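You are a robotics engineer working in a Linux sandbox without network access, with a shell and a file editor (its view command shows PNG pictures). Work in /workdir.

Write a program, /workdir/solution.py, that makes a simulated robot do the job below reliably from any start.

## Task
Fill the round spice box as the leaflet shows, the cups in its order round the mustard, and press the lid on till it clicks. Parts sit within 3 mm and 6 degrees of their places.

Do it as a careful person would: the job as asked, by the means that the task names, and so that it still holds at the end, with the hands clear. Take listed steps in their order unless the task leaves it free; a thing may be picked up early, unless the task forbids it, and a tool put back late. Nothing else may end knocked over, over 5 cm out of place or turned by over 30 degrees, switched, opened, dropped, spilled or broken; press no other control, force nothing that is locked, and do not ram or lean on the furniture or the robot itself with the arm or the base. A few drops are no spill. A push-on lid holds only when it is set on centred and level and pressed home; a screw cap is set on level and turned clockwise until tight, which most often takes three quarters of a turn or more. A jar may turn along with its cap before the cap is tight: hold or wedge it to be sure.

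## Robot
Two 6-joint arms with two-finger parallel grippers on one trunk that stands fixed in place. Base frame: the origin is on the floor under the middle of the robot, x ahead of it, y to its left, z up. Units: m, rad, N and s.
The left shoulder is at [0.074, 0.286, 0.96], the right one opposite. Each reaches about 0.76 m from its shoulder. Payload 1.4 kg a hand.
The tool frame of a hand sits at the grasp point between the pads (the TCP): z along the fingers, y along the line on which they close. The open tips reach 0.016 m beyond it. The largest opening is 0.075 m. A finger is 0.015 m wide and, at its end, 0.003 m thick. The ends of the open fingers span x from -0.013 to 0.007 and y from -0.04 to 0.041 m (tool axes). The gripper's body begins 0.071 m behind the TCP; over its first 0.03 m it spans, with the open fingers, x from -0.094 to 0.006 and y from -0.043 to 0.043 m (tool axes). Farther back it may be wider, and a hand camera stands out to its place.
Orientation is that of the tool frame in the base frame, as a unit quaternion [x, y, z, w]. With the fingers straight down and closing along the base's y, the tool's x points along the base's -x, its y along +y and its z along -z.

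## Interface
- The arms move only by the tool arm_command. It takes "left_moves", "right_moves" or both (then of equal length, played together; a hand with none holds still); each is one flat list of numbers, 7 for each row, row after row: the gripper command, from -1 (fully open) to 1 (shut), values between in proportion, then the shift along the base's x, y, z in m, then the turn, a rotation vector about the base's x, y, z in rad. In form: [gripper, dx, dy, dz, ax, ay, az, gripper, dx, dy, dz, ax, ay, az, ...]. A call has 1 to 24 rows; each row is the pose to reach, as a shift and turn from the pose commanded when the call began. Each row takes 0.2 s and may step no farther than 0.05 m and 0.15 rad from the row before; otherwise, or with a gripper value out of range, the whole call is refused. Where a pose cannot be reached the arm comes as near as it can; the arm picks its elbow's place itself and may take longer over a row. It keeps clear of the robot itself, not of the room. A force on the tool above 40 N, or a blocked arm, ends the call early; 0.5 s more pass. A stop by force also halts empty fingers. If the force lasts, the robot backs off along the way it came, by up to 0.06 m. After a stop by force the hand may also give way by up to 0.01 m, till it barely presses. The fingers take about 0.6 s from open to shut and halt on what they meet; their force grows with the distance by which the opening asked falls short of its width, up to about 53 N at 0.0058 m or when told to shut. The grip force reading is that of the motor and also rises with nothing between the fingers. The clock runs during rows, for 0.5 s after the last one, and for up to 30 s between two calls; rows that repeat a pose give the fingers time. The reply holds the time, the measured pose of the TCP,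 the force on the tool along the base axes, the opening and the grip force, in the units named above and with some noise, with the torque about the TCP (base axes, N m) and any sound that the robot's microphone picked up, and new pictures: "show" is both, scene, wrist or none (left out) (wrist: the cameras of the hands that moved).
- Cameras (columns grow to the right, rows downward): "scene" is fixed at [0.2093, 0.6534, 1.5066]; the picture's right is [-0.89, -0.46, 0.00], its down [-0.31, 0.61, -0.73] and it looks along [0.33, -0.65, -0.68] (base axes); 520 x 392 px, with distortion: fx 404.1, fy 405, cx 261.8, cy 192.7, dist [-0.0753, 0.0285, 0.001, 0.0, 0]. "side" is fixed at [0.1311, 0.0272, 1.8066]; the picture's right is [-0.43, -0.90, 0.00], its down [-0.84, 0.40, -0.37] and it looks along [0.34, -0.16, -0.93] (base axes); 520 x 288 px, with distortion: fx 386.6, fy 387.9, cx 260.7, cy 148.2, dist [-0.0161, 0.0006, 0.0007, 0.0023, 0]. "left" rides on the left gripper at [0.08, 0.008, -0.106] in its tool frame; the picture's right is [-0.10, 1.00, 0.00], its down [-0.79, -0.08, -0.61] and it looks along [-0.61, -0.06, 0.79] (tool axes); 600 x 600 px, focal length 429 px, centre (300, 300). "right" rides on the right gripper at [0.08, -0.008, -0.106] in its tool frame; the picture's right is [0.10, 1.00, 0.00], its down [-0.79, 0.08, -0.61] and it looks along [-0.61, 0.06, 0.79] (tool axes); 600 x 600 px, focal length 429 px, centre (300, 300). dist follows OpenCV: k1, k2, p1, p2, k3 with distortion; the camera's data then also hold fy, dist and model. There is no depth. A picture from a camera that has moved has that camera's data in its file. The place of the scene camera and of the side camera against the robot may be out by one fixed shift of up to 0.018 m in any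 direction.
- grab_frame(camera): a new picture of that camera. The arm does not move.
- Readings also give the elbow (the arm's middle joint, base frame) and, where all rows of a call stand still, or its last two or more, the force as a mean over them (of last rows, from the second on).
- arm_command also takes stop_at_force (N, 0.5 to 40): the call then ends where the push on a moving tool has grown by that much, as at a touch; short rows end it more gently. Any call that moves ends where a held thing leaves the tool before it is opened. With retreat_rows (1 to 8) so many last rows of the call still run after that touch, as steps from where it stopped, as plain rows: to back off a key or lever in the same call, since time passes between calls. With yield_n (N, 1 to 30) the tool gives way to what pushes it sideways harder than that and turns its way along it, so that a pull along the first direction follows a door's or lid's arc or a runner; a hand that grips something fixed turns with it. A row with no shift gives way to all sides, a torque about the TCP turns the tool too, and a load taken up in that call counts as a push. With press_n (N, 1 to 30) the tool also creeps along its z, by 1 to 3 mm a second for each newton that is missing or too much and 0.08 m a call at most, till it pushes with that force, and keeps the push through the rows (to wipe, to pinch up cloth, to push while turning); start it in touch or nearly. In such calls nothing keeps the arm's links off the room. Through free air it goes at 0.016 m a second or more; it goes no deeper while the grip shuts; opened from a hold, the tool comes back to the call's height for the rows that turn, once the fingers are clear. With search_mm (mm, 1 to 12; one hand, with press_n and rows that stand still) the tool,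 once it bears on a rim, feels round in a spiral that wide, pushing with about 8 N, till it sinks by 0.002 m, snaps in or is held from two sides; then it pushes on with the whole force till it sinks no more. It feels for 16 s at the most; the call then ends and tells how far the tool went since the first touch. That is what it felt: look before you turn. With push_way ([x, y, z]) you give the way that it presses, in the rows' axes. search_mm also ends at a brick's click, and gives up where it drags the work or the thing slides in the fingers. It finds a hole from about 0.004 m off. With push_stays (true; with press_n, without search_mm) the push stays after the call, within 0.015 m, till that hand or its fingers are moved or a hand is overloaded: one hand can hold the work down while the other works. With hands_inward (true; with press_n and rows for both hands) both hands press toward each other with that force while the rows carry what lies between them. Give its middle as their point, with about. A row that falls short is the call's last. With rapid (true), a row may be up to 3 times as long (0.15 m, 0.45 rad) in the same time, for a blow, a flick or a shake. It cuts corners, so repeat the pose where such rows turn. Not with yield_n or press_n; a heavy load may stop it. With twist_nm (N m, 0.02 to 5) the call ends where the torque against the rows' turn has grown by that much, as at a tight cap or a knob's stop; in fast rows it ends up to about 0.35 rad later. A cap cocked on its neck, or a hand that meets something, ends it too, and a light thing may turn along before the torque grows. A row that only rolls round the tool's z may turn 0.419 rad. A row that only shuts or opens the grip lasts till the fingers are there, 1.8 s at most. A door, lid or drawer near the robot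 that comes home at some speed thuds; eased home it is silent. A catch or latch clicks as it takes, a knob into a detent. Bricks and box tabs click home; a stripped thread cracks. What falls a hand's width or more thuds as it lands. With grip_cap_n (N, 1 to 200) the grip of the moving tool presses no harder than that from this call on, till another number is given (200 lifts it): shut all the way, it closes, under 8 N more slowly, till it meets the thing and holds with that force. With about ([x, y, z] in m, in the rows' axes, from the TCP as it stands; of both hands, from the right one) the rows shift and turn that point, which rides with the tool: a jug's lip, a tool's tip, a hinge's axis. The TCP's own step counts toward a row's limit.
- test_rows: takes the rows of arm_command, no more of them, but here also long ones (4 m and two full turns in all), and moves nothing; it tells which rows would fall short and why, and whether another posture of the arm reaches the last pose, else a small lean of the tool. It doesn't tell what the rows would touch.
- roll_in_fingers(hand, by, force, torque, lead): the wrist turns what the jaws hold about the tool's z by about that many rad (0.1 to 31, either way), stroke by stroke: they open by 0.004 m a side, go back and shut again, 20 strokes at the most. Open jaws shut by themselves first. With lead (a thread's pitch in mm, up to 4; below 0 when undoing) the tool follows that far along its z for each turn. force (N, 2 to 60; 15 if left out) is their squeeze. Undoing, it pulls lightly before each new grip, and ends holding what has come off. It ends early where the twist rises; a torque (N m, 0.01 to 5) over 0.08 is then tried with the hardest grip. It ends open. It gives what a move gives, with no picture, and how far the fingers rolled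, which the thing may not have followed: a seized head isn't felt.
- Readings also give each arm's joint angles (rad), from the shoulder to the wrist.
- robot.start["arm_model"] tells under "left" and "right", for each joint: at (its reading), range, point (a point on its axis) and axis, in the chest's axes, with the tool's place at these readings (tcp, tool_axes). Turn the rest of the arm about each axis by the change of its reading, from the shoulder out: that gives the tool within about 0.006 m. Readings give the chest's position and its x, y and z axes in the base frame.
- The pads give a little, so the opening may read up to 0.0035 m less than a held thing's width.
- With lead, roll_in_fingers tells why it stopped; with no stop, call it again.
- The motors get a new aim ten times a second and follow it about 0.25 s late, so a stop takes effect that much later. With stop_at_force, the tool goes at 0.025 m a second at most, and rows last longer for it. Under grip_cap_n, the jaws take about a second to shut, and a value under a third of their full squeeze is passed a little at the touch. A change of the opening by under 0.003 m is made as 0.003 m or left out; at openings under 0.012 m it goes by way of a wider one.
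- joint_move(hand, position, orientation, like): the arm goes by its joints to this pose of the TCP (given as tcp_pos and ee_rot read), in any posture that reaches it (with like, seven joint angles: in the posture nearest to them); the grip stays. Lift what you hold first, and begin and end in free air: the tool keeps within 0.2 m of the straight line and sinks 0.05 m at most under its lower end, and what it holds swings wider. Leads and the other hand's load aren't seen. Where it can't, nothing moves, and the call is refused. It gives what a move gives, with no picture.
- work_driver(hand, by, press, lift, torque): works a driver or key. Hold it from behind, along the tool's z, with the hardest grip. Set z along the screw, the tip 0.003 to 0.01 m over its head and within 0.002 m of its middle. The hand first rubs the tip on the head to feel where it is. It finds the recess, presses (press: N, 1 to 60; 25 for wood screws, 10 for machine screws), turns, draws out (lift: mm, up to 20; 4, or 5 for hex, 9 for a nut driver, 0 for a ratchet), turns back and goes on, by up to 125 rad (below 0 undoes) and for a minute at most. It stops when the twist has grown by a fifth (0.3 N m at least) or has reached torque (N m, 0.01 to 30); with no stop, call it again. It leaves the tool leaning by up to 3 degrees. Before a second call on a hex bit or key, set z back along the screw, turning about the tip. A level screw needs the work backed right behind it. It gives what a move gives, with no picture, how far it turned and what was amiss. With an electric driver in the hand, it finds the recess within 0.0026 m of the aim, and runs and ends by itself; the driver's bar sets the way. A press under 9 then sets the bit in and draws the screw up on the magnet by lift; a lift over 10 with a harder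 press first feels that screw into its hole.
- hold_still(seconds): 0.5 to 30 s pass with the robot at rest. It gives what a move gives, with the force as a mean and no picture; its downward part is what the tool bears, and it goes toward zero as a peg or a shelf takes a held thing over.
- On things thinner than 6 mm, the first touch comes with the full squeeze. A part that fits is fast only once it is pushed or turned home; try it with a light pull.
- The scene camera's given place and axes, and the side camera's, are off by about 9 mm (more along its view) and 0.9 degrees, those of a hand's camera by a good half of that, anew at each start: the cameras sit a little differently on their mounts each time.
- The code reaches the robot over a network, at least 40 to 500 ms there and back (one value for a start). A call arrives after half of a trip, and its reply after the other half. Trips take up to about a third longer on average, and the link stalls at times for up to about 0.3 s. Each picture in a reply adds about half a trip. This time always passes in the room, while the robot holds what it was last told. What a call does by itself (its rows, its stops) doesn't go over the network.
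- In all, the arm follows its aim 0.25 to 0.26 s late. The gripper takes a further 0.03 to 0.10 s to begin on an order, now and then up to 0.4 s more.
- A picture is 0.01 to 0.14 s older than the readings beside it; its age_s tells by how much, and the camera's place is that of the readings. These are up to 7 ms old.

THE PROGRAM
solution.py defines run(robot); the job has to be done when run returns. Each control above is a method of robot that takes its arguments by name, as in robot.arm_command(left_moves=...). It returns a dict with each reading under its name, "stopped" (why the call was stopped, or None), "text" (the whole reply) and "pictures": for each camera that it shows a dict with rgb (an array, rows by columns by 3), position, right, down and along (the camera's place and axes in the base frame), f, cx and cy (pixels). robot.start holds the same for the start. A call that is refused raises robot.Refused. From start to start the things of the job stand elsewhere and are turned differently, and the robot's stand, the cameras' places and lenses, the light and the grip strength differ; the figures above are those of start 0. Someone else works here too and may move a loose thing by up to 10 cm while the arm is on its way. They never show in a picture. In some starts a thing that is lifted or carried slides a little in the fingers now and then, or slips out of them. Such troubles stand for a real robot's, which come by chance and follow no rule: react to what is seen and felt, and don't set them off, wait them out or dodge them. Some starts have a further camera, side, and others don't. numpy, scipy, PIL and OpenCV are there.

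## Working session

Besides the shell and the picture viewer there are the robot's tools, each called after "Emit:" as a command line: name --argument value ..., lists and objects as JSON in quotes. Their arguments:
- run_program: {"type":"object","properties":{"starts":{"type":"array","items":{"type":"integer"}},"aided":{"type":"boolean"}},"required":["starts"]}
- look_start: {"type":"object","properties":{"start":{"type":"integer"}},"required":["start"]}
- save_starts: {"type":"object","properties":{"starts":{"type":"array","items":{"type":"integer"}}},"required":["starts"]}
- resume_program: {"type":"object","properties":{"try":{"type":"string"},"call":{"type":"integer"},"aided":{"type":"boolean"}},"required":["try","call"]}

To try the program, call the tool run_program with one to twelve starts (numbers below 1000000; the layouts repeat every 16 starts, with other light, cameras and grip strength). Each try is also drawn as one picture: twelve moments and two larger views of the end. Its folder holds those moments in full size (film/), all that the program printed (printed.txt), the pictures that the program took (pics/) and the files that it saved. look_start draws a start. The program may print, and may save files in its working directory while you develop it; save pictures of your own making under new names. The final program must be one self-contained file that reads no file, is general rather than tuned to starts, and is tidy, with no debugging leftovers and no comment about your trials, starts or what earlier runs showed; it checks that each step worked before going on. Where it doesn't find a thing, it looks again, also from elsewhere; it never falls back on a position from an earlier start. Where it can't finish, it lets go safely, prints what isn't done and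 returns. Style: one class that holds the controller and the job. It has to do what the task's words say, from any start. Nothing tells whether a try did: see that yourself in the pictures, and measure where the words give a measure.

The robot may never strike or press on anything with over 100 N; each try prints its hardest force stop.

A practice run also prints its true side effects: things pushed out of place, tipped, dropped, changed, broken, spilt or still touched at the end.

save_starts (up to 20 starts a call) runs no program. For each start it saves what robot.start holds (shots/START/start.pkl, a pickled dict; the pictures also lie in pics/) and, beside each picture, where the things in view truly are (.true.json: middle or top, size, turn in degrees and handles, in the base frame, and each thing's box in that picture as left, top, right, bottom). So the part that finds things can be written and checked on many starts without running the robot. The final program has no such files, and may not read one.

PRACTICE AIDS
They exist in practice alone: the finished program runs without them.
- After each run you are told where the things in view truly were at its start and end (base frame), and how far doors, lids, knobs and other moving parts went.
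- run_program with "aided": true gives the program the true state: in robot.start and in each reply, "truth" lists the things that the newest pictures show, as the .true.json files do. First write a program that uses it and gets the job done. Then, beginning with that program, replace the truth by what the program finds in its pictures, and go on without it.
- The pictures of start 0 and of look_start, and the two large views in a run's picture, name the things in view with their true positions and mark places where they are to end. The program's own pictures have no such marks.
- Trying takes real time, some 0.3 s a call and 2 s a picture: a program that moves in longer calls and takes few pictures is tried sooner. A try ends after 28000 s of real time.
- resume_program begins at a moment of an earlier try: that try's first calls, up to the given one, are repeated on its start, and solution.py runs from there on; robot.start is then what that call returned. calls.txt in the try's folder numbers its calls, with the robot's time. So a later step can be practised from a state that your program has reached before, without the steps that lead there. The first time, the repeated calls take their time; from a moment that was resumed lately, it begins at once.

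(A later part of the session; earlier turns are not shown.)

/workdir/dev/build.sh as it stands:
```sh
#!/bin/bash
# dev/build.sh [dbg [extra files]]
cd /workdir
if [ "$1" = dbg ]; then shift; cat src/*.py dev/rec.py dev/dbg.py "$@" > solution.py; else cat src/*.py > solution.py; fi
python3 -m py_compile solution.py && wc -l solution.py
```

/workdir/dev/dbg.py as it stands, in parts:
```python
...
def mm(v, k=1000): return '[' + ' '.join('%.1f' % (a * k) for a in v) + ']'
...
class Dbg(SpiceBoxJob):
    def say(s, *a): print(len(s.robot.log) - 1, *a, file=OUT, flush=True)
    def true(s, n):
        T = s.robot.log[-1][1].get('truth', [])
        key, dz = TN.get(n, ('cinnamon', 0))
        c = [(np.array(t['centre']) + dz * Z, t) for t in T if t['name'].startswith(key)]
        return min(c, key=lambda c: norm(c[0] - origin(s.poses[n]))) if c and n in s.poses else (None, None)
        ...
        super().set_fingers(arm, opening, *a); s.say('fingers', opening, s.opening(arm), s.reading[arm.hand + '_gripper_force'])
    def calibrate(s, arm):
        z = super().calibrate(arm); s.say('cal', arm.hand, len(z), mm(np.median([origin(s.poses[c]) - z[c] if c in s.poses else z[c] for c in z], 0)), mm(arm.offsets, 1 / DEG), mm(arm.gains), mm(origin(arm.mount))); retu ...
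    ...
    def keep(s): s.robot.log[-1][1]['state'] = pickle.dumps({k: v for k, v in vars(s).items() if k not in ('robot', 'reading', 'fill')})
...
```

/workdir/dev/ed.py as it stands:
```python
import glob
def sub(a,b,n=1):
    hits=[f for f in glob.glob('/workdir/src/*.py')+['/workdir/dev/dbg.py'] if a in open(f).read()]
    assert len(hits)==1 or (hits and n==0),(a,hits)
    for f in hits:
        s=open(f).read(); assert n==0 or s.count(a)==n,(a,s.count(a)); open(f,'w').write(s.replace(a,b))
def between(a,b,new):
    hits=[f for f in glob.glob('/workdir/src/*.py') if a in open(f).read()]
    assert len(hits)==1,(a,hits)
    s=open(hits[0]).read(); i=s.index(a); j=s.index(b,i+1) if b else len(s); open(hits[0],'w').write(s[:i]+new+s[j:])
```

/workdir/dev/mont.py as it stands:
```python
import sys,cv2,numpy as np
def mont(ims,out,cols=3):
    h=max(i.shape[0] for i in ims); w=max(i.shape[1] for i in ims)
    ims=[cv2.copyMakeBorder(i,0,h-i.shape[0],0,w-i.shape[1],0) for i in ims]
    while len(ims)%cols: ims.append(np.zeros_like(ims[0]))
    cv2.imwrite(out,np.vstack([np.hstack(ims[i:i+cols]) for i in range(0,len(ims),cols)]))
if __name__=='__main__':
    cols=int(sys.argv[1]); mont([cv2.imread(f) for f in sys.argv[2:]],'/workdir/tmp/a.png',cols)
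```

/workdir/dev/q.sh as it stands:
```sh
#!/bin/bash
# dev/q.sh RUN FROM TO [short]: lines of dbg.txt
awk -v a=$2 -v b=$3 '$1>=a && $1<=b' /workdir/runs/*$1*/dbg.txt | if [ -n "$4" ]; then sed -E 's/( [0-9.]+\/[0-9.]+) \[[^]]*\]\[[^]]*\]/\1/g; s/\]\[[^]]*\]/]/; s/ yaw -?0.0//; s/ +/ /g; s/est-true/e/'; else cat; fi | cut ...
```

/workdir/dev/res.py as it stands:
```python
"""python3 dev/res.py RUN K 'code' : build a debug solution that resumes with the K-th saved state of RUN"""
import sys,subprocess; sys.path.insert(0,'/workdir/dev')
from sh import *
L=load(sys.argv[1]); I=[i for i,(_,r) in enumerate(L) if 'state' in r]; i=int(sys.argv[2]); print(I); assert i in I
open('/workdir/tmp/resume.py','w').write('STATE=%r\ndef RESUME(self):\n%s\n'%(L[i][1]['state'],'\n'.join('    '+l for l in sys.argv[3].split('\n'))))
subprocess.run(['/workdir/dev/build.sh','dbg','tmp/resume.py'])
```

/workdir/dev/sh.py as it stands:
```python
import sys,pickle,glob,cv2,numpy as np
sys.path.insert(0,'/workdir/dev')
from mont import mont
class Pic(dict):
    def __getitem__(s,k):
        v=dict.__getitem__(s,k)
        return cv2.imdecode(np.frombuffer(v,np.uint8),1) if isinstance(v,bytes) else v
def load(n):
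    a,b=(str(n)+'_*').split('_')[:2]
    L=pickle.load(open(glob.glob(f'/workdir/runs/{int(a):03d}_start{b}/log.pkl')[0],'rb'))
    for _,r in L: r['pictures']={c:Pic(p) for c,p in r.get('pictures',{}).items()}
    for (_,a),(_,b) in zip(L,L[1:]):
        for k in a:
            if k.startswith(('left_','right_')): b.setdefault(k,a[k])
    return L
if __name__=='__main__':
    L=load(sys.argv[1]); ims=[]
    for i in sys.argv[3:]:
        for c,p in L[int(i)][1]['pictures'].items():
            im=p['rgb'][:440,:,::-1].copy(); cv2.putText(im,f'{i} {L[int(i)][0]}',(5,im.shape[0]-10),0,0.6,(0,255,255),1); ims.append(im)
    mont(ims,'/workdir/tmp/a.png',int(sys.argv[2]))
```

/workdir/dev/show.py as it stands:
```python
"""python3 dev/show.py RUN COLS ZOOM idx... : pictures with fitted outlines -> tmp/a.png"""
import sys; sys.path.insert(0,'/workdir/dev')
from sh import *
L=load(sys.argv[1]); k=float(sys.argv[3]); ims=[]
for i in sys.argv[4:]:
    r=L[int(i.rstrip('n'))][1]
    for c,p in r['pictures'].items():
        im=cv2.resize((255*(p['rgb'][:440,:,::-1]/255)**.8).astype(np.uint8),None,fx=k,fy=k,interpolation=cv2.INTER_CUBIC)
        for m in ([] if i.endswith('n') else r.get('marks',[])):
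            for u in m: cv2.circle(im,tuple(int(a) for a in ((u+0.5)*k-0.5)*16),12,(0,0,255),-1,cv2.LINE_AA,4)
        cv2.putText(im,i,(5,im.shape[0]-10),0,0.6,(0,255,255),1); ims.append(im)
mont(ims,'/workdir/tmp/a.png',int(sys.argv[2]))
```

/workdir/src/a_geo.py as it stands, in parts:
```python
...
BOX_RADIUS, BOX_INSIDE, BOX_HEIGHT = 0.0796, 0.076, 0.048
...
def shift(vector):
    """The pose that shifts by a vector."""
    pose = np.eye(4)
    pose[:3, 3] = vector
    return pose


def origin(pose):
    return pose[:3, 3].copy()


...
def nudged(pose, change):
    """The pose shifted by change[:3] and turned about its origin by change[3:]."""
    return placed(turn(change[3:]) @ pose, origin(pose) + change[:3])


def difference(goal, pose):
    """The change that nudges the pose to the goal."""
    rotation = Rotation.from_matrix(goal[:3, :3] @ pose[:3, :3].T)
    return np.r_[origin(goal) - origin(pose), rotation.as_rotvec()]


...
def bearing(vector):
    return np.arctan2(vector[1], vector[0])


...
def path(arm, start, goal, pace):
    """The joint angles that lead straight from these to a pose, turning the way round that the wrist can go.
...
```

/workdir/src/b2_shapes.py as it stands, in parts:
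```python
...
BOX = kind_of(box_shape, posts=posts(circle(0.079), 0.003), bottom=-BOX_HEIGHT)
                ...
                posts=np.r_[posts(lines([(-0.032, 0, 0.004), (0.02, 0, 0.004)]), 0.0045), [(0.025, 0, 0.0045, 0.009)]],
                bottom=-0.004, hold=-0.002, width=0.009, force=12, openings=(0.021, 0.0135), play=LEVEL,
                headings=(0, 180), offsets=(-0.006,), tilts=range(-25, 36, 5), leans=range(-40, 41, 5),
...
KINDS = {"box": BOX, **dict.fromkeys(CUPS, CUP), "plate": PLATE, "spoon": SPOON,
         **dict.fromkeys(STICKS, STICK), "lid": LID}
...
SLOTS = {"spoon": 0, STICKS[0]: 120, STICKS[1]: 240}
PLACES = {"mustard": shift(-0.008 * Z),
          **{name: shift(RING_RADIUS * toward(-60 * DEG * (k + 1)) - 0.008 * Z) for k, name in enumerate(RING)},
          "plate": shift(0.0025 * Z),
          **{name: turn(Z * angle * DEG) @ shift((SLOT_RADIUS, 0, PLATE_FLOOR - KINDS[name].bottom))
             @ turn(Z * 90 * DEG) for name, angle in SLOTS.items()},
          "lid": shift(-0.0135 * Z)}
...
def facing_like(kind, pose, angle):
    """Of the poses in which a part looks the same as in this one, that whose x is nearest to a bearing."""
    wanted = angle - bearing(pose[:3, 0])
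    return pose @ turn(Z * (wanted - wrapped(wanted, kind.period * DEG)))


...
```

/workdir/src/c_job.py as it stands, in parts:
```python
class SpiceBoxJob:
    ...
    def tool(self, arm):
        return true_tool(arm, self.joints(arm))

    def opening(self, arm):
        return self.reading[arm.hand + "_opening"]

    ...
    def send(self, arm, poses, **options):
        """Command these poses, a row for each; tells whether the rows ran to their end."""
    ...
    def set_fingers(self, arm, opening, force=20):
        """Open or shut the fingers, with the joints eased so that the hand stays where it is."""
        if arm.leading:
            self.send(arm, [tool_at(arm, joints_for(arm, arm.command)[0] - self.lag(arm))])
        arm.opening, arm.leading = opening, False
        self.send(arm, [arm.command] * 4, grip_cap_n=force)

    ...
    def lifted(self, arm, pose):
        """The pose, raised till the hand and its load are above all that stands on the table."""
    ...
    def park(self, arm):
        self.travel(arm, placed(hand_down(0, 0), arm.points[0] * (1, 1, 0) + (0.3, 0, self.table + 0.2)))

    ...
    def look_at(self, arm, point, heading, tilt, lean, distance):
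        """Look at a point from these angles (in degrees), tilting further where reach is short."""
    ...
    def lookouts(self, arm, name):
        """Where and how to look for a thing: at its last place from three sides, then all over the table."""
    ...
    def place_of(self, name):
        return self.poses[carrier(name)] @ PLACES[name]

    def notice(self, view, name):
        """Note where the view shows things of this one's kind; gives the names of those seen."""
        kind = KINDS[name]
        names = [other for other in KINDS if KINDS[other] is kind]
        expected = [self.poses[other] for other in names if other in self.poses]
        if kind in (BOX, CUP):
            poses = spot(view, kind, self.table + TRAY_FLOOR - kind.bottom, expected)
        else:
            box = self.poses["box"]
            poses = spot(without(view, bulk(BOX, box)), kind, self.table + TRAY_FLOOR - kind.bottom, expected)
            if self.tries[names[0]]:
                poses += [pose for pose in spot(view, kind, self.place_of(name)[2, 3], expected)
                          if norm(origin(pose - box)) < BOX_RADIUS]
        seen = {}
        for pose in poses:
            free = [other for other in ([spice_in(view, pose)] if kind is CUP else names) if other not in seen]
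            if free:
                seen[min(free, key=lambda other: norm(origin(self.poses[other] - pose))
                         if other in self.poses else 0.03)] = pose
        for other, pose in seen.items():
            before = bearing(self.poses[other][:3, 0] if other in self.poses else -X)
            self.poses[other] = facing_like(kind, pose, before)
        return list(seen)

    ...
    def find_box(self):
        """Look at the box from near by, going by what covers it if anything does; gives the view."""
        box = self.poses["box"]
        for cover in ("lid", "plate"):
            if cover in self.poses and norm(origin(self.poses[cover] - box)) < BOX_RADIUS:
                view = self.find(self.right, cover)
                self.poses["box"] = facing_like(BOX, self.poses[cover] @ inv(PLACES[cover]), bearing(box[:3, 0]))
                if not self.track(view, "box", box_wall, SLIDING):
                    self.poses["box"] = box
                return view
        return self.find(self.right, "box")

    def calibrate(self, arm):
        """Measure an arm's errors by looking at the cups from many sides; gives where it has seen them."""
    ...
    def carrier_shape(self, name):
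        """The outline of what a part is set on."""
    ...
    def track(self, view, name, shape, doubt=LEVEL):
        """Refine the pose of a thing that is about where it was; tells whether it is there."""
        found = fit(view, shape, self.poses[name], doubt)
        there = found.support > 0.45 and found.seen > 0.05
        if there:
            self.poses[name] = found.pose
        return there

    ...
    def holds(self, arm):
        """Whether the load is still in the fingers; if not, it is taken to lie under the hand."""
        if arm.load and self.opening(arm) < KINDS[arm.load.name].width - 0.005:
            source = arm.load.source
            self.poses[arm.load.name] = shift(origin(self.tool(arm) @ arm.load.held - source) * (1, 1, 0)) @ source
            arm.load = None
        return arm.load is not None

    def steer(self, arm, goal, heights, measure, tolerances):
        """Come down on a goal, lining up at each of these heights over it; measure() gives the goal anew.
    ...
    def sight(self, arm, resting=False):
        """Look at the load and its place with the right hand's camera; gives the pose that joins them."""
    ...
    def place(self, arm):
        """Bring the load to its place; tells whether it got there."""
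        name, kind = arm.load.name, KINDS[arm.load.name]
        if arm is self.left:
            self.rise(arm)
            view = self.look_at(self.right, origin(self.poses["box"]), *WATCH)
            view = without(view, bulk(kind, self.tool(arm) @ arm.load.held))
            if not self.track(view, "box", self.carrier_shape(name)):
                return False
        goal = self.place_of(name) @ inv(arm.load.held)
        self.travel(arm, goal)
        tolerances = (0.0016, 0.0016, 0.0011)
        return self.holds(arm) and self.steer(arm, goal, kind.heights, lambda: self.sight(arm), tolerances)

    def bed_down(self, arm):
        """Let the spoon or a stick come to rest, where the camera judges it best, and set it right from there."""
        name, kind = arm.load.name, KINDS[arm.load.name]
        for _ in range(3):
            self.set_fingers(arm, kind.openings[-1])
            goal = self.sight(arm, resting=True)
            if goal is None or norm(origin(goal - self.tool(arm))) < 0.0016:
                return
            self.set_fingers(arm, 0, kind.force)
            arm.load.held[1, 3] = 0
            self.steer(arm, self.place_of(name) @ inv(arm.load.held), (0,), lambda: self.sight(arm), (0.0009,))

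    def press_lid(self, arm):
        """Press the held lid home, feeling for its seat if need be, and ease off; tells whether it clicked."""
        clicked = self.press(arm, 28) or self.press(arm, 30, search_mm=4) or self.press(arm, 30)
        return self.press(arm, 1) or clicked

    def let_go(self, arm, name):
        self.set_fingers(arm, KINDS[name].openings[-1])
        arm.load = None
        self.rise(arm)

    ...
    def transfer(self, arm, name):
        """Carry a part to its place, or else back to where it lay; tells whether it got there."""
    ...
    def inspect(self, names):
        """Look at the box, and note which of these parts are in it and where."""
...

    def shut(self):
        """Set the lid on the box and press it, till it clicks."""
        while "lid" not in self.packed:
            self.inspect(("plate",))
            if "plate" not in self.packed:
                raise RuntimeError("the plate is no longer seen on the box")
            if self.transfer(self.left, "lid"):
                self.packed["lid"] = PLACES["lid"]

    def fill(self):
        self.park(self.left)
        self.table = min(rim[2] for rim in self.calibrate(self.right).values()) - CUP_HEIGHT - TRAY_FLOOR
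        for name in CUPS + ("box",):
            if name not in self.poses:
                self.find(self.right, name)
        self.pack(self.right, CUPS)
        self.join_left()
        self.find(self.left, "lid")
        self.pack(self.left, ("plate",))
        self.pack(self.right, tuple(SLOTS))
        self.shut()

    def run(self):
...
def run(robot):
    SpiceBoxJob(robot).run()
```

View /workdir/tmp/a412.png

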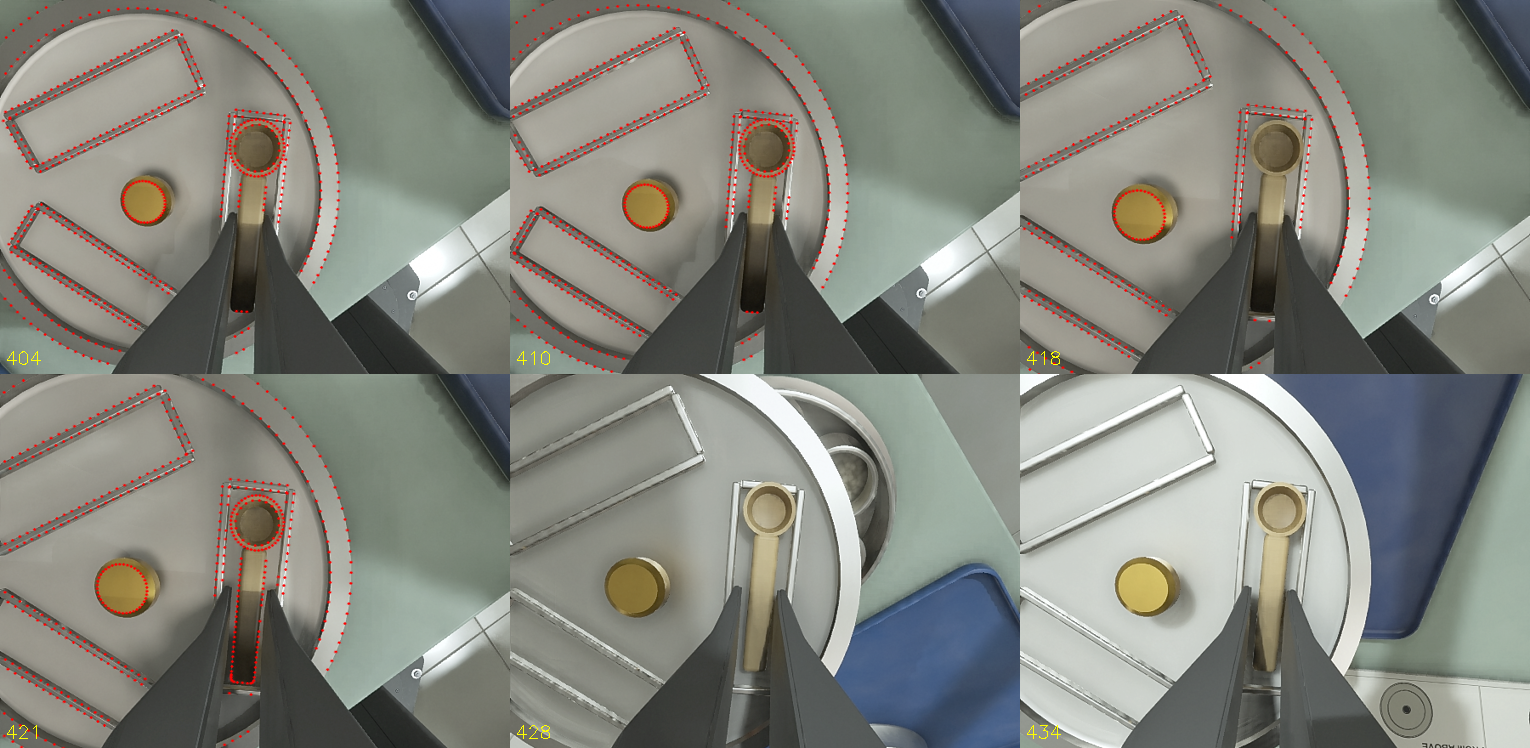

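```bash
cd /workdir && grep -h -E 'fingers 0.01(35|75) ' runs/03[56]*/dbg.txt | awk '{print $3,$4}' | sort | uniq -c | awk '{printf "%s:%s x%s  ",$2,$3,$1}'; echo; grep -B4 -A16 'PICK lid' runs/036_start402/dbg.txt | cut -c1-220; python3 dev/show.py 36_312 3 0.85 398 398n 376 2>&1 | cut -c1-200; grep -A8 '^370 ' runs/036_start312/dbg.txt | cut -c1-150
```

```text
0.0135:0.0126 x4  0.0135:0.0127 x2  0.0135:0.0128 x3  0.0135:0.0129 x12  0.0135:0.013 x7  0.0135:0.0131 x4  0.0135:0.0132 x5  0.0135:0.0133 x1  0.0135:0.0134 x3  0.0135:0.0136 x2  0.0135:0.0137 x2  0.0135:0.0138 x2  0.0135:0.0139 x2  0.0135:0.014 x4  0.0135:0.0141 x3  0.0175:0.0169 x1  0.0175:0.017 x14  0.0175:0.0171 x28  0.0175:0.0172 x9  0.0175:0.0173 x24  0.0175:0.0174 x9  0.0175:0.0175 x15  0.0175:0.0176 x4  0.0175:0.0178 x4  0.0175:0.0179 x2  0.0175:0.0183 x2  
478 notice plate 1 True 0.90 0.90 0.63 0.60 0.59 0.46 0.38
478 notice plate 1 True 0.90 0.90 0.61 0.60 0.57 0.45 0.37
478   packed plate True [-0.8 0.0 -0.0][-0.0 0.0 -1.0] 
482 notice lid 1 True 0.93 0.93 0.93 0.93 0.93 0.62 0.34
482 PICK lid try 1 [599.1 375.7 745.2] t 1124.6
482   plan op 0.05 tilt 16 lean 1 leeway 22.3
485   at [0.9 1.6 38.7][-0.3 0.3 0.1]  lid 0.93/0.69 [-2.1 -0.4 -0.6][0.2 0.0 0.1]  Fz -1
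487   at [0.1 1.7 17.8][-0.3 0.8 0.1]  lid 0.93/0.72 [-0.3 -1.9 0.1][0.1 -0.1 -0.1]  Fz -0
489   at [2.1 0.1 2.7][-0.3 0.1 0.1]  lid 0.89/0.75 [-1.0 1.2 -0.4][-0.0 -0.0 -0.0]  Fz 1
491   at [2.4 0.4 3.8][-0.0 -0.4 0.1]  lid 0.88/0.74 [0.4 -1.5 -0.3][0.1 -0.1 -0.0]  Fz -0
493   at [1.8 1.4 2.6][0.3 -0.2 0.1]  lid 0.87/0.74 [-0.3 0.5 -0.3][-0.0 -0.0 -0.0]  Fz 0
495   at [-0.5 0.5 -0.4][0.1 -0.1 0.1]  lid 0.89/0.78 [0.6 0.2 1.2][-0.1 -0.1 -0.2]  Fz -0
497 fingers 0 0.0246 41.8
498 !! stopped in row 12 (left hand): the held thing left the tool; the commanded pose is now the measured one [] F [8.4, 0.6, 1.9] op 0.0
506 notice lid 0 False 0.55 0.48 0.44 0.42 0.41 0.40
508 notice lid 0 False 0.59 0.50 0.50 0.49 0.42 0.41 0.37
510 notice lid 0 False 0.54 0.46 0.45 0.40 0.40 0.38 0.37
512 notice lid 0 False 0.29 0.28 0.28 0.27 0.26 0.26 0.25
514 notice lid 0 False 0.61 0.54 0.46 0.44 0.43 0.43 0.42
516 notice lid 0 False 0.57 0.43 0.43 0.41 0.40 0.40 0.38
519 notice lid 0 False 0.47 0.45 0.45 0.44 0.44 0.44 0.42
370 !! stopped in row 8 (left hand): the held thing left the tool; the commanded pose is now the measured one [] F [-2.6, 1.0, -2.2] op 0.0008
376 notice plate 0 False 0.51 0.50 0.48 0.46 0.45 0.44 0.43
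378 notice plate 1 True 0.88 0.87 0.86 0.62 0.53 0.53 0.51
380 notice plate 1 True 0.86 0.86 0.86 0.78 0.59 0.48 0.48
380 notice plate 1 True 0.85 0.85 0.78 0.54 0.50 0.46 0.44
380   packed plate False [4.8 5.5 0.2][0.0 0.0 -36.1] 
384 notice plate 1 True 0.91 0.91 0.69 0.44 0.41 0.34
384 PICK plate try 2 [469.3 110.9 771.4] t 854.3
384   plan op 0.034 tilt 5 lean -0 leeway 84.7
```

View /workdir/tmp/a.png

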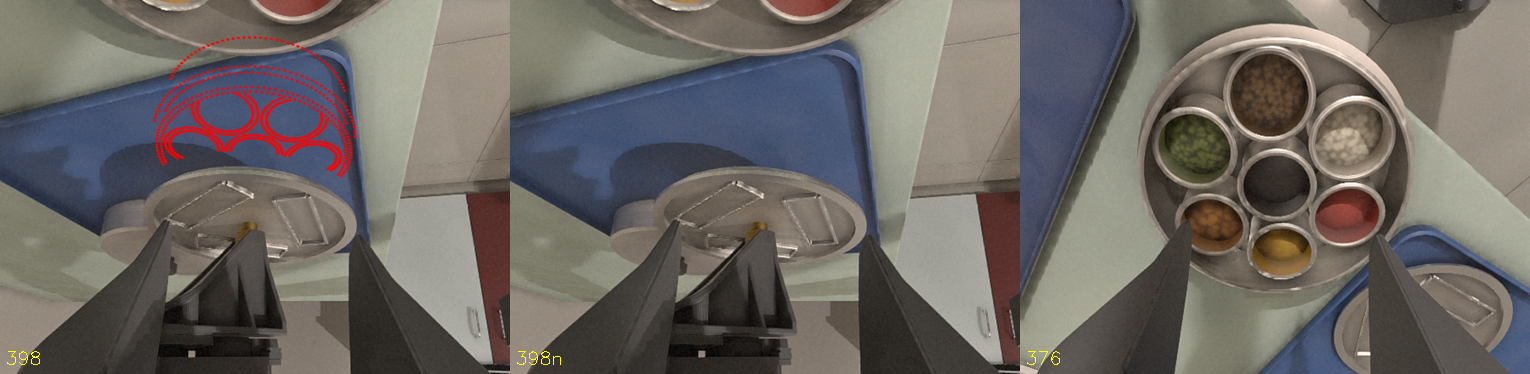

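```bash
cd /workdir && cat > tmp/e3.py <<'E'
import sys; sys.path.insert(0,'/workdir/dev')
from ed import *
sub("""            if not self.track(view, "box", self.carrier_shape(name)):
                return False
""","""            if not (self.holds(arm) and self.track(view, "box", self.carrier_shape(name))):
                return False
""")
sub("""                self.poses["box"] = facing_like(BOX, self.poses[cover] @ inv(PLACES[cover]), bearing(box[:3, 0]))
""","""                below = self.poses[cover] @ inv(PLACES[cover])
                if abs((below - box)[2, 3]) > 0.018:
                    continue
                self.poses["box"] = facing_like(BOX, below, bearing(box[:3, 0]))
""")
sub("                          if norm(origin(pose - box)) < BOX_RADIUS]","                          if name == \"plate\" or norm(origin(pose - box)) < BOX_RADIUS]")
between("    def shut(self):","    def fill(self):",'''    def shut(self):
        """Set the lid on the box and press it, till it clicks."""
        self.inspect(("plate",))
        if "plate" not in self.packed:
            raise RuntimeError("the plate is no longer seen on the box")
        while not self.transfer(self.left, "lid"):
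            self.find_box()
        self.packed["lid"] = PLACES["lid"]

''')
between("    def bed_down(self, arm):","    def press_lid(",'''    def bed_down(self, arm):
        """Let the spoon or a stick come to rest, where the camera judges it best, and set it right from there.

        Fingers that jam between the slot's ribs would take the plate along, so they let go again from higher up.
        """
        name, kind = arm.load.name, KINDS[arm.load.name]
        for tolerance in (0.0016, 0.0016, 0.0016, 0.003, np.inf, np.inf):
            self.set_fingers(arm, kind.openings[-1])
            jammed = self.opening(arm) < kind.openings[-1] - 0.0012 and self.holds(arm)
            goal = self.sight(arm, resting=True)
            if not jammed and (goal is None or norm(origin(goal - self.tool(arm))) < tolerance):
                return
            self.set_fingers(arm, 0, kind.force)
            arm.load.held[1, 3] = 0
            goal = self.place_of(name) @ inv(arm.load.held)
            self.steer(arm, goal, (0.002 if jammed else 0,), lambda: self.sight(arm), (0.0009,))

''')
sub("openings=(0.021, 0.0135)","openings=(0.021, 0.0155)")
E
python3 tmp/e3.py; python3 - <<'E' 2>&1 | cut -c1-200
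import sys,glob,re; sys.path.insert(0,'/workdir/dev')
from sh import *
for d in sorted(glob.glob('/workdir/runs/0[23][569]_*/dbg.txt')):
    I=[int(l.split()[0]) for l in open(d) if 'left the tool' in l]
    if I:
        m=re.search(r'(\d+)_start(\d+)',d)
        try: L=load(m[1]+'_'+m[2])
        except Exception: continue
        for i in I:
            h='left' if 'left_moves' in L[i][1]['call'][1] else 'right'; p=[r for _,r in L[:i] if 'time' in r][-1]
            print(m[0],i,h,'rise' in L[i][0],np.round((np.array(L[i][1][h+'_tcp_pos'])-p[h+'_tcp_pos'])*1000))
L=load('36_412'); print([(i,t[-30:]) for i,(t,r) in enumerate(L) if 'state' in r][-4:])
E
```

```text
029_start210 476 right False [2. 1. 4.]
029_start211 359 left True [ 1. -1. 46.]
029_start216 86 right True [-1. -1. 51.]
029_start216 160 right False [-121.   92.    3.]
035_start309 268 right True [-1.  1. 46.]
035_start309 318 right True [-1.  1. 40.]
035_start311 255 right True [-1.  1. 55.]
036_start312 370 left True [ 1. -0. 69.]
036_start402 498 left True [-2. -1. 77.]
036_start407 251 right False [1. 0. 3.]
[(307, '/inspect/find_box/find/look_at'), (333, '/inspect/find_box/find/look_at'), (337, 'fill/find/look_at'), (382, '/inspect/find_box/find/look_at')]
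```

```bash
cd /workdir && python3 - <<'E'
import sys; sys.path.insert(0,'/workdir/dev')
from ed import *
sub("    def calibrate(s, arm):","    def let_go(s, arm, name):\n        super().let_go(arm, name)\n        if name in SLOTS and s.true('plate')[0] is not None: s.say('  plate z', s.true('plate')[1]['centre'])\n    def calibrate(s, arm):")
E
python3 dev/res.py 36_412 382 'SPOON.heights=(0.02,0.008,0.0); STICK.hold=-0.005; STICK.heights=(0.02,0.008,0.0)
self.pack(self.right, tuple(SLOTS))' | tail -1
```

```text
[45, 85, 115, 123, 159, 188, 226, 257, 281, 307, 333, 337, 382]
```

Emit:
resume_program --try "036_start412" --call 382 --aided true

```text
start 412: the program ran to its end; ended at 1285 s after 143 calls; force stops 0; side effects: none; picture: runs/037_start412/film.png
truly, at the start (base frame, m): round spice box middle [0.542, 0.007, 0.764], turned -59.0 degrees; mustard cup middle [0.492, -0.301, 0.762], turned -87.0 degrees; turmeric cup middle [0.401, -0.206, 0.762], turned -87.0 degrees; chilli powder cup middle [0.486, -0.201, 0.762], turned -87.0 degrees; urad dal cup middle [0.571, -0.196, 0.762], turned -87.0 degrees; cumin cup middle [0.413, -0.405, 0.762], turned -87.0 degrees; fennel cup middle [0.497, -0.401, 0.762], turned -87.0 degrees; chana dal cup middle [0.407, -0.306, 0.762], turned -87.0 degrees; inner plate middle [0.427, 0.249, 0.755], turned -93.0 degrees; cinnamon stick middle [0.56, -0.272, 0.751], turned -87.0 degrees; cinnamon stick middle [0.565, -0.362, 0.751], turned -87.0 degrees; little spice spoon middle [0.626, -0.368, 0.754], turned -87.0 degrees; spice box lid middle [0.589, 0.371, 0.773], turned -93.0 degrees; blue tray middle [0.511, 0.312, 0.747], turned -93.0 degrees; dishcloth middle [0.556, -0.597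, 0.759], its own corners [[0.514, -0.574, 0.741], [0.511, -0.653, 0.747], [0.653, -0.644, 0.742], [0.7, -0.522, 0.741]], 27% lying open; navy tray middle [0.517, -0.299, 0.747], turned -87.0 degrees
truly, at the end (base frame, m): round spice box middle [0.429, 0.011, 0.764], turned -59.0 degrees; mustard cup middle [0.429, 0.012, 0.762], turned -45.0 degrees; turmeric cup middle [0.464, 0.049, 0.762], turned -70.0 degrees; chilli powder cup middle [0.416, 0.06, 0.762], turned 2.0 degrees; urad dal cup middle [0.381, 0.022, 0.762], turned -106.0 degrees; cumin cup middle [0.395, -0.025, 0.762], turned -24.0 degrees; fennel cup middle [0.444, -0.036, 0.762], turned 22.0 degrees; chana dal cup middle [0.478, 0.0, 0.762], turned -114.0 degrees; inner plate middle [0.428, 0.01, 0.792], turned -44.0 degrees; cinnamon stick middle [0.416, 0.05, 0.792], turned -164.0 degrees; cinnamon stick middle [0.469, 0.0, 0.792], turned 76.0 degrees; little spice spoon middle [0.399, -0.021, 0.789], turned -44.0 degrees; spice box lid middle [0.589, 0.371, 0.773], turned -93.0 degrees; blue tray middle [0.511, 0.312, 0.747], turned -93.0 degrees; navy tray middle [0.517, -0.299, 0.747], turned -87.0 degrees; dishcloth middle [0.556, -0.597, 0.759], its own corners [[0.514, -0.574, 0.741], [0.511, -0.653, 0.747], [0.653, -0.644, 0.742], [0.7, -0.522, 0.741]], 27% lying open
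```

```bash
cd /workdir && d=$(ls -d runs/* | tail -1); echo $d; dev/q.sh ${d#runs/} 0 999 s | grep -v notice | cut -c1-150
```

```text
runs/037_start412
0 PACK ('spoon', 'first stick', 'second stick')
4 PICK spoon try 1 [617.8 -364.2 759.2] t 946.1
4 plan op 0.021 tilt -24 lean -10 leeway 13.6
9 at [-1.6 -0.1 40.8] spoon 0.90/1.00 Fz -0
11 at [0.1 0.2 20.6] spoon 0.88/1.00 Fz -0
13 at [0.7 0.4 2.0] spoon 0.84/1.00 Fz 0
15 at [1.1 0.5 1.0] spoon 0.86/1.00 Fz 0
17 fingers 0 0.0087 7.8
22 at [-2.7 1.6 22.2] spoon 0.93/0.64 plate 0.90/0.66 e [0.5 -0.6 -0.6] yaw -0.1 tilt 2 Fz 1
24 at [-1.3 -0.8 21.8] spoon 0.94/0.64 plate 0.88/0.65 e [0.7 -1.1 -1.1] yaw 0.2 tilt 2 Fz 0
26 at [-1.6 -1.6 8.7] plate 0.93/0.55 e [0.4 -1.0 -1.2] yaw 0.1 tilt 1 Fz -0
28 at [-0.2 -0.5 8.2] plate 0.91/0.57 e [-0.3 -0.9 -0.5] yaw 0.1 tilt 1 Fz 1
30 at [-0.2 -1.3 -0.2] plate 0.89/0.51 e [-0.2 -0.9 -1.0] yaw 0.6 tilt 1 Fz 1
32 at [-0.2 -1.5 -0.7] plate 0.89/0.50 e [-0.2 -0.1 -0.5] yaw 0.5 tilt 0 Fz 1
34 at [0.0 0.2 -0.3] plate 0.88/0.53 e [0.1 -0.2 -1.2] yaw 0.6 tilt 1 Fz 2
36 fingers 0.0155 0.0129 0.1
37 TOUCH [0.1 0.5 -0.0] held [0.3 0.4 0.2][-0.2 0.2 0.5] plate 0.89/0.52 spoon 0.94/1.00 e [0.2 -0.8 0.0] yaw 1.0 tilt 0 Fz 2
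38 fingers 0 0.0083 27.1
40 at [-0.4 0.7 0.4] plate 0.87/0.54 e [0.6 -0.4 -0.5] yaw 0.5 tilt 2 Fz -0
42 at [0.8 1.3 2.0] plate 0.89/0.55 e [0.8 -0.0 -0.9] yaw 1.3 tilt 2 Fz 1
44 at [-0.2 -0.2 1.0] plate 0.87/0.53 e [0.8 -0.5 -0.9] yaw 1.2 tilt 2 Fz 0
46 fingers 0.0155 0.0131 0.0
47 TOUCH [-0.4 -0.5 -0.0] held [-0.6 -0.5 -0.4][0.2 -0.1 -0.8] plate 0.89/0.51 spoon 0.95/0.91 e [-0.5 -0.1 -0.9] yaw 0.5 tilt 0 Fz -1
48 fingers 0 0.0086 12.5
50 at [-0.3 -0.9 1.4] plate 0.90/0.53 e [-0.2 -0.4 -0.5] yaw 0.4 tilt 0 Fz -1
52 at [-0.7 -1.4 1.6] plate 0.90/0.52 e [-0.5 -0.9 -0.3] yaw 0.6 tilt 0 Fz 0
54 at [-0.3 -1.0 2.7] plate 0.90/0.54 e [-0.3 -0.5 -0.2] yaw 0.6 tilt 0 Fz -1
56 fingers 0.0155 0.0156 0.1
57 TOUCH [-0.1 -0.8 -0.0] held [-1.3 -1.3 -3.8][0.0 0.0 0.3] plate 0.91/0.54 spoon 0.97/0.98 e [0.0 -0.2 0.2] yaw 1.0 tilt 0 Fz 1
58 fingers 0.0155 0.0156 0.0
59 plate z [0.428, 0.01, 0.792]
62 packed spoon True [0.6 0.6 0.0] e [0.1 -0.3 -0.1] yaw 0.9 tilt 0
66 PICK first stick try 1 [555.6 -357.7 757.0] t 1092.3
66 plan op 0.03 tilt 10 lean -0 leeway 26.4
69 at [-1.6 -2.5 39.6] first 0.92/1.00 Fz 0
71 at [0.1 -0.5 19.6] first 0.92/1.00 Fz 1
73 at [-0.2 -0.4 -1.8] first 0.90/1.00 Fz 1
75 at [1.8 -0.6 2.2] first 0.91/1.00 Fz 1
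77 at [2.3 -0.3 3.3] first 0.91/1.00 Fz 1
79 at [-0.2 0.5 0.5] first 0.91/1.00 Fz 0
81 fingers 0 0.0133 9.1
86 at [2.4 -1.8 19.5] first 0.78/0.62 plate 0.77/0.67 e [0.1 -0.5 1.5] yaw 0.9 tilt 3 Fz -0
88 at [-0.4 -0.9 18.8] first 0.79/0.62 plate 0.82/0.68 e [0.4 -0.8 1.8] yaw 0.3 tilt 4 Fz -0
90 at [0.7 0.4 12.4] plate 0.81/0.65 e [0.5 -0.3 1.6] yaw 0.3 tilt 4 Fz 0
92 at [1.2 0.9 3.0] plate 0.74/0.62 e [0.0 -0.0 2.1] yaw 0.3 tilt 4 Fz 1
94 at [-0.5 -0.4 1.6] plate 0.77/0.61 e [0.3 -0.4 1.7] yaw 0.3 tilt 3 Fz 2
96 fingers 0.0175 0.0173 0.1
97 TOUCH [0.2 0.9 0.0] held [0.7 1.3 -1.6][-0.2 0.1 0.4] plate 0.77/0.61 first 0.73/0.77 e [0.9 0.8 0.0] yaw 0.6 tilt 0 Fz -0
98 fingers 0.0175 0.0173 0.0
99 plate z [0.428, 0.01, 0.792]
101 packed spoon True [0.5 0.7 0.0] e [0.3 -0.4 -0.3] yaw 1.3 tilt 0
101 packed first stick True [-0.4 0.2 -0.0] e [1.3 0.5 -0.3] yaw 1.0 tilt 0
104 PICK second stick try 1 [550.2 -268.5 756.9] t 1188.8
104 plan op 0.03 tilt 10 lean -0 leeway 34.0
107 at [-1.3 0.5 41.3] secon 0.95/1.00 Fz 0
109 at [-0.1 0.8 20.4] secon 0.93/1.00 Fz 2
111 at [0.1 0.8 2.4] secon 0.92/1.00 Fz 0
113 at [-1.4 0.4 -2.6] secon 0.90/1.00 Fz 1
115 at [-0.3 0.1 -1.5] secon 0.90/1.00 Fz 0
117 fingers 0 0.0135 7.9
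121 at [0.9 1.5 22.1] secon 0.87/0.52 plate 0.80/0.63 e [-0.2 0.7 -0.5] yaw 1.2 tilt 1 Fz -0
123 at [-0.0 0.1 22.2] secon 0.85/0.52 plate 0.79/0.63 e [-0.0 0.3 -0.4] yaw 0.6 tilt 1 Fz -0
125 at [0.4 0.9 9.9] plate 0.74/0.59 e [0.4 0.1 0.2] yaw 0.6 tilt 1 Fz -0
127 at [0.4 0.8 1.0] plate 0.76/0.55 e [0.4 1.0 -0.7] yaw 0.5 tilt 1 Fz 2
129 fingers 0.0175 0.0138 0.1
130 TOUCH [1.0 0.9 0.0] held [0.5 0.3 -1.0][-0.0 0.0 0.2] plate 0.74/0.55 secon 0.56/0.54 e [-0.0 0.1 -0.7] yaw 0.7 tilt 1 Fz 1
131 fingers 0 0.0133 14.9
133 at [0.3 -0.5 1.5] plate 0.77/0.58 e [0.3 -0.3 -1.2] yaw 0.8 tilt 1 Fz 2
135 fingers 0.0175 0.0173 0.0
136 TOUCH [-1.4 -0.0 -0.0] held [-1.6 0.0 -1.7][0.0 -0.1 -0.3] plate 0.77/0.56 secon 0.82/0.92 e [-1.4 0.2 0.3] yaw 0.5 tilt 0 Fz -0
137 fingers 0.0175 0.0173 0.1
138 plate z [0.428, 0.01, 0.792]
140 packed spoon True [0.5 0.6 0.0] e [0.1 -0.2 -0.2] yaw 0.9 tilt 0
140 packed first stick True [-0.4 0.1 -0.0] e [0.2 0.3 -0.4] yaw 0.6 tilt 0
140 packed second stick True [0.5 -1.0 -0.0] e [-0.9 0.6 0.5] yaw 0.2 tilt 0
142 END real 401 s, sim 1285 s {'chilli': 2, 'fennel': 2, 'lid': 0}
```

```bash
cd /workdir && cat > dev/drop.py <<'E'
"""python3 dev/drop.py RUN IDX "[('plate',0.5),('lid','low')]" 'code': resume build that drops the load"""
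import sys,subprocess
code='''TODO=%s
def drop(s,arm):
    s.say('DROP',TODO.pop(0)); arm.opening=0.07; s.send(arm,[arm.command]*4); arm.opening=0; s.send(arm,[shift(0.02*Z)@arm.command]); s.send(arm,[arm.command]*5)
_t,_s,_r=Dbg.travel,Dbg.sight,Dbg.rise
def due(arm): return TODO[0][1] if TODO and arm.load and arm.load.name==TODO[0][0] and self.opening(arm)>0.005 else None
def rise(s,arm):
    ok=_r(s,arm)
    if due(arm)=='rise': drop(s,arm); return False
    return ok
def travel(s,arm,goal):
    if isinstance(due(arm),float):
        s.rise(arm); T=s.tool(arm); _t(s,arm,nudged(T,due(arm)*difference(s.lifted(arm,goal),T))); drop(s,arm)
    else: _t(s,arm,goal)
def sight(s,arm,resting=False):
    if due(arm)=='high' or due(arm)=='low' and (s.tool(arm)@arm.load.held-s.place_of(arm.load.name))[2,3]<KINDS[arm.load.name].heights[1]+.003: drop(s,arm)
    return _s(s,arm,resting)
Dbg.travel,Dbg.sight,Dbg.rise=travel,sight,rise
%s'''%(sys.argv[3],sys.argv[4])
code=code.replace("s.send(arm,[arm.command]*4); arm.opening=0; s.send(arm,[shift(0.02*Z)@arm.command]);","s.send(arm,[arm.command]*4); s.send(arm,[shift(0.02*Z)@arm.command]); arm.opening=0;")
subprocess.run(['python3','/workdir/dev/res.py',sys.argv[1],sys.argv[2],code])
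E
python3 dev/drop.py 36_412 337 "[('plate','rise'),('plate','high'),('lid','rise'),('lid','high'),('lid','low'),('lid',0.85)]" "self.pack(self.left,('plate',)); self.shut()" | tail -1
```

```text
[45, 85, 115, 123, 159, 188, 226, 257, 281, 307, 333, 337, 382]
```

Emit:
resume_program --try "036_start412" --call 337

```text
start 412: the program ran to its end; ended at 1458 s after 231 calls; force stops 0; side effects: none; picture: runs/038_start412/film.png
truly, at the start (base frame, m): round spice box middle [0.542, 0.007, 0.764], turned -59.0 degrees; mustard cup middle [0.492, -0.301, 0.762], turned -87.0 degrees; turmeric cup middle [0.401, -0.206, 0.762], turned -87.0 degrees; chilli powder cup middle [0.486, -0.201, 0.762], turned -87.0 degrees; urad dal cup middle [0.571, -0.196, 0.762], turned -87.0 degrees; cumin cup middle [0.413, -0.405, 0.762], turned -87.0 degrees; fennel cup middle [0.497, -0.401, 0.762], turned -87.0 degrees; chana dal cup middle [0.407, -0.306, 0.762], turned -87.0 degrees; inner plate middle [0.427, 0.249, 0.755], turned -93.0 degrees; cinnamon stick middle [0.56, -0.272, 0.751], turned -87.0 degrees; cinnamon stick middle [0.565, -0.362, 0.751], turned -87.0 degrees; little spice spoon middle [0.626, -0.368, 0.754], turned -87.0 degrees; spice box lid middle [0.589, 0.371, 0.773], turned -93.0 degrees; blue tray middle [0.511, 0.312, 0.747], turned -93.0 degrees; dishcloth middle [0.556, -0.597, 0.759], its own corners [[0.514, -0.574, 0.741], [0.511, -0.653, 0.747], [0.653, -0.644, 0.742], [0.7, -0.522, 0.741]], 27% lying open; navy tray middle [0.517, -0.299, 0.747], turned -87.0 degrees
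truly, at the end (base frame, m): round spice box middle [0.43, 0.012, 0.764], turned -59.0 degrees; mustard cup middle [0.429, 0.012, 0.762], turned -45.0 degrees; turmeric cup middle [0.465, 0.049, 0.762], turned -70.0 degrees; chilli powder cup middle [0.416, 0.06, 0.762], turned 2.0 degrees; urad dal cup middle [0.381, 0.022, 0.762], turned -106.0 degrees; cumin cup middle [0.395, -0.024, 0.762], turned -24.0 degrees; fennel cup middle [0.444, -0.035, 0.762], turned 22.0 degrees; chana dal cup middle [0.479, 0.0, 0.762], turned -114.0 degrees; inner plate middle [0.429, 0.012, 0.792], turned -41.0 degrees; cinnamon stick middle [0.56, -0.272, 0.751], turned -87.0 degrees; cinnamon stick middle [0.565, -0.362, 0.751], turned -87.0 degrees; little spice spoon middle [0.626, -0.368, 0.754], turned -87.0 degrees; spice box lid middle [0.43, 0.012, 0.803], turned -143.0 degrees; blue tray middle [0.511, 0.312, 0.747], turned -93.0 degrees; navy tray middle [0.517, -0.299, 0.747], turned -87.0 degrees; dishcloth middle [0.556, -0.597, 0.759], its own corners [[0.514, -0.574, 0.741], [0.511, -0.653, 0.747], [0.653, -0.644, 0.742], [0.7, -0.522, 0.741]], 27% lying open
```

```bash
cd /workdir && d=$(ls -d runs/* | tail -1); echo $d; dev/q.sh ${d#runs/} 0 999 s | grep -v ' at \[\|fingers\|plan' | cut -c1-130 | head -70
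```

```text
runs/038_start412
0 PACK ('plate',)
3 notice plate 0 False 0.22 0.22 0.21 0.21 0.20
5 notice plate 0 False 0.30 0.29 0.25 0.24 0.21
7 notice plate 0 False 0.19 0.17 0.15
10 notice plate 0 False 0.27 0.27 0.26 0.24 0.24 0.23
12 notice plate 1 True 0.89 0.89 0.62 0.61 0.46 0.45
14 notice plate 1 True 0.91 0.91 0.91 0.42 0.42 0.38 0.35
14 PICK plate try 1 [415.5 249.5 762.6] t 858.9
26 DROP ('plate', 'rise')
34 notice box 1 True 0.83 0.82 0.82 0.43 0.41 0.39 0.37
34 notice plate 0 False 0.47 0.46 0.46 0.45 0.43 0.42
37 notice plate 1 True 0.90 0.90 0.90 0.90 0.48 0.46 0.45
37 PICK plate try 2 [414.4 249.6 762.9] t 931.7
56 DROP ('plate', 'high')
59 STEER FAILED
63 notice plate 1 True 0.91 0.63 0.46 0.43 0.42 0.41 0.31
65 notice plate 1 True 0.86 0.85 0.43 0.42 0.41 0.40 0.38
65 notice plate 1 True 0.86 0.85 0.59 0.43 0.42 0.41 0.41
65 packed plate True [-1.2 -0.4 -0.0] 
67 notice plate 1 True 0.87 0.87 0.56 0.48 0.45 0.43 0.40
67 notice plate 1 True 0.88 0.87 0.56 0.48 0.44 0.43 0.42
67 packed plate True [-1.1 -0.3 0.0] 
71 notice lid 1 True 0.95 0.95 0.95 0.95 0.21 0.20 0.20
71 PICK lid try 1 [580.2 371.6 752.4] t 1078.4
85 DROP ('lid', 'rise')
95 notice plate 1 True 0.86 0.86 0.60 0.46 0.43 0.42 0.41
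99 notice lid 1 True 0.95 0.95 0.95 0.94 0.94 0.94 0.26
99 PICK lid try 2 [577.3 370.9 752.6] t 1154.0
117 DROP ('lid', 'high')
120 STEER FAILED
124 notice lid 1 True 0.91 0.33 0.25 0.22
126 notice lid 1 True 0.90 0.90 0.90 0.22 0.21
129 notice lid 1 True 0.88 0.87
129 PICK lid try 3 [417.2 13.0 785.7] t 1237.1
154 DROP ('lid', 'low')
157 STEER FAILED
162 notice lid 1 True 0.91 0.91 0.30 0.29 0.29 0.28 0.27
165 notice lid 1 True 0.88 0.87
165 PICK lid try 4 [416.9 13.2 785.5] t 1316.1
182 DROP ('lid', 0.85)
189 notice lid 1 True 0.91 0.90 0.31 0.31 0.29 0.29 0.27
193 notice lid 1 True 0.87 0.87
193 PICK lid try 5 [416.7 13.0 785.6] t 1385.7
222 !! None ['heard: snap'] F [-2.7, 1.8, 21.4] op 0.0248
222 PRESS 28 {} True [0.4279, 0.02, 0.8331] [-2.7, 1.8, 21.4]
223 PRESS 1 {} False [0.4283, 0.0202, 0.8345] [-2.5, 0.7, 4.8]
230 END real 655 s, sim 1458 s {'chilli': 2, 'fennel': 2, 'plate': 2, 'spoon': 0, 'first stick': 0, 'second stick': 0, 'lid': 5}
```

```bash
cd /workdir && cat > tmp/lean.txt <<'E'
def shots(name):
    for arm in (self.right,self.left):
        for _,(p,a) in zip(range(3),self.lookouts(arm,name)): self.look_at(arm,p,*a); self.keep(); self.say('SHOT',name,arm.hand,mm(origin(self.poses[name]-self.poses['box'])),self.true(name)[1] and (self.true(name)[1]['centre'],self.true(name)[1]['tilt']))
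        self.park(arm)
E
python3 dev/drop.py 36_412 337 "[('plate',0.55),('lid',0.25)]" "$(cat tmp/lean.txt)
self.transfer(self.left,'plate'); shots('plate'); self.find(self.left,'lid'); self.pick(self.left,'lid'); self.travel(self.left,self.place_of('lid')@inv(self.left.load.held)); self.holds(self.left); self.park(self.left); shots('lid')" | tail -1
```

```text
[45, 85, 115, 123, 159, 188, 226, 257, 281, 307, 333, 337, 382]
```

Emit:
resume_program --try "036_start412" --call 337 --aided true

```text
start 412: the program ran to its end; ended at 1048 s after 86 calls; force stops 0; side effects: none; picture: runs/039_start412/film.png
truly, at the start (base frame, m): round spice box middle [0.542, 0.007, 0.764], turned -59.0 degrees; mustard cup middle [0.492, -0.301, 0.762], turned -87.0 degrees; turmeric cup middle [0.401, -0.206, 0.762], turned -87.0 degrees; chilli powder cup middle [0.486, -0.201, 0.762], turned -87.0 degrees; urad dal cup middle [0.571, -0.196, 0.762], turned -87.0 degrees; cumin cup middle [0.413, -0.405, 0.762], turned -87.0 degrees; fennel cup middle [0.497, -0.401, 0.762], turned -87.0 degrees; chana dal cup middle [0.407, -0.306, 0.762], turned -87.0 degrees; inner plate middle [0.427, 0.249, 0.755], turned -93.0 degrees; cinnamon stick middle [0.56, -0.272, 0.751], turned -87.0 degrees; cinnamon stick middle [0.565, -0.362, 0.751], turned -87.0 degrees; little spice spoon middle [0.626, -0.368, 0.754], turned -87.0 degrees; spice box lid middle [0.589, 0.371, 0.773], turned -93.0 degrees; blue tray middle [0.511, 0.312, 0.747], turned -93.0 degrees; dishcloth middle [0.556, -0.597, 0.759], its own corners [[0.514, -0.574, 0.741], [0.511, -0.653, 0.747], [0.653, -0.644, 0.742], [0.7, -0.522, 0.741]], 27% lying open; navy tray middle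 [0.517, -0.299, 0.747], turned -87.0 degrees
truly, at the end (base frame, m): round spice box middle [0.429, 0.011, 0.764], turned -59.0 degrees; mustard cup middle [0.429, 0.012, 0.762], turned -45.0 degrees; turmeric cup middle [0.464, 0.049, 0.762], turned -70.0 degrees; chilli powder cup middle [0.416, 0.06, 0.762], turned 2.0 degrees; urad dal cup middle [0.38, 0.022, 0.762], turned -106.0 degrees; chana dal cup middle [0.478, 0.0, 0.762], turned -114.0 degrees; inner plate middle [0.425, 0.136, 0.782], turned -66.0 degrees; cinnamon stick middle [0.56, -0.272, 0.751], turned -87.0 degrees; cinnamon stick middle [0.565, -0.362, 0.751], turned -87.0 degrees; little spice spoon middle [0.626, -0.368, 0.754], turned -87.0 degrees; spice box lid middle [0.543, 0.28, 0.773], turned -107.0 degrees; blue tray middle [0.511, 0.312, 0.747], turned -93.0 degrees; navy tray middle [0.517, -0.299, 0.747], turned -87.0 degrees; dishcloth middle [0.556, -0.597, 0.759], its own corners [[0.514, -0.574, 0.741], [0.511, -0.653, 0.747], [0.653, -0.644, 0.742], [0.7, -0.522, 0.741]], 27% lying open
```

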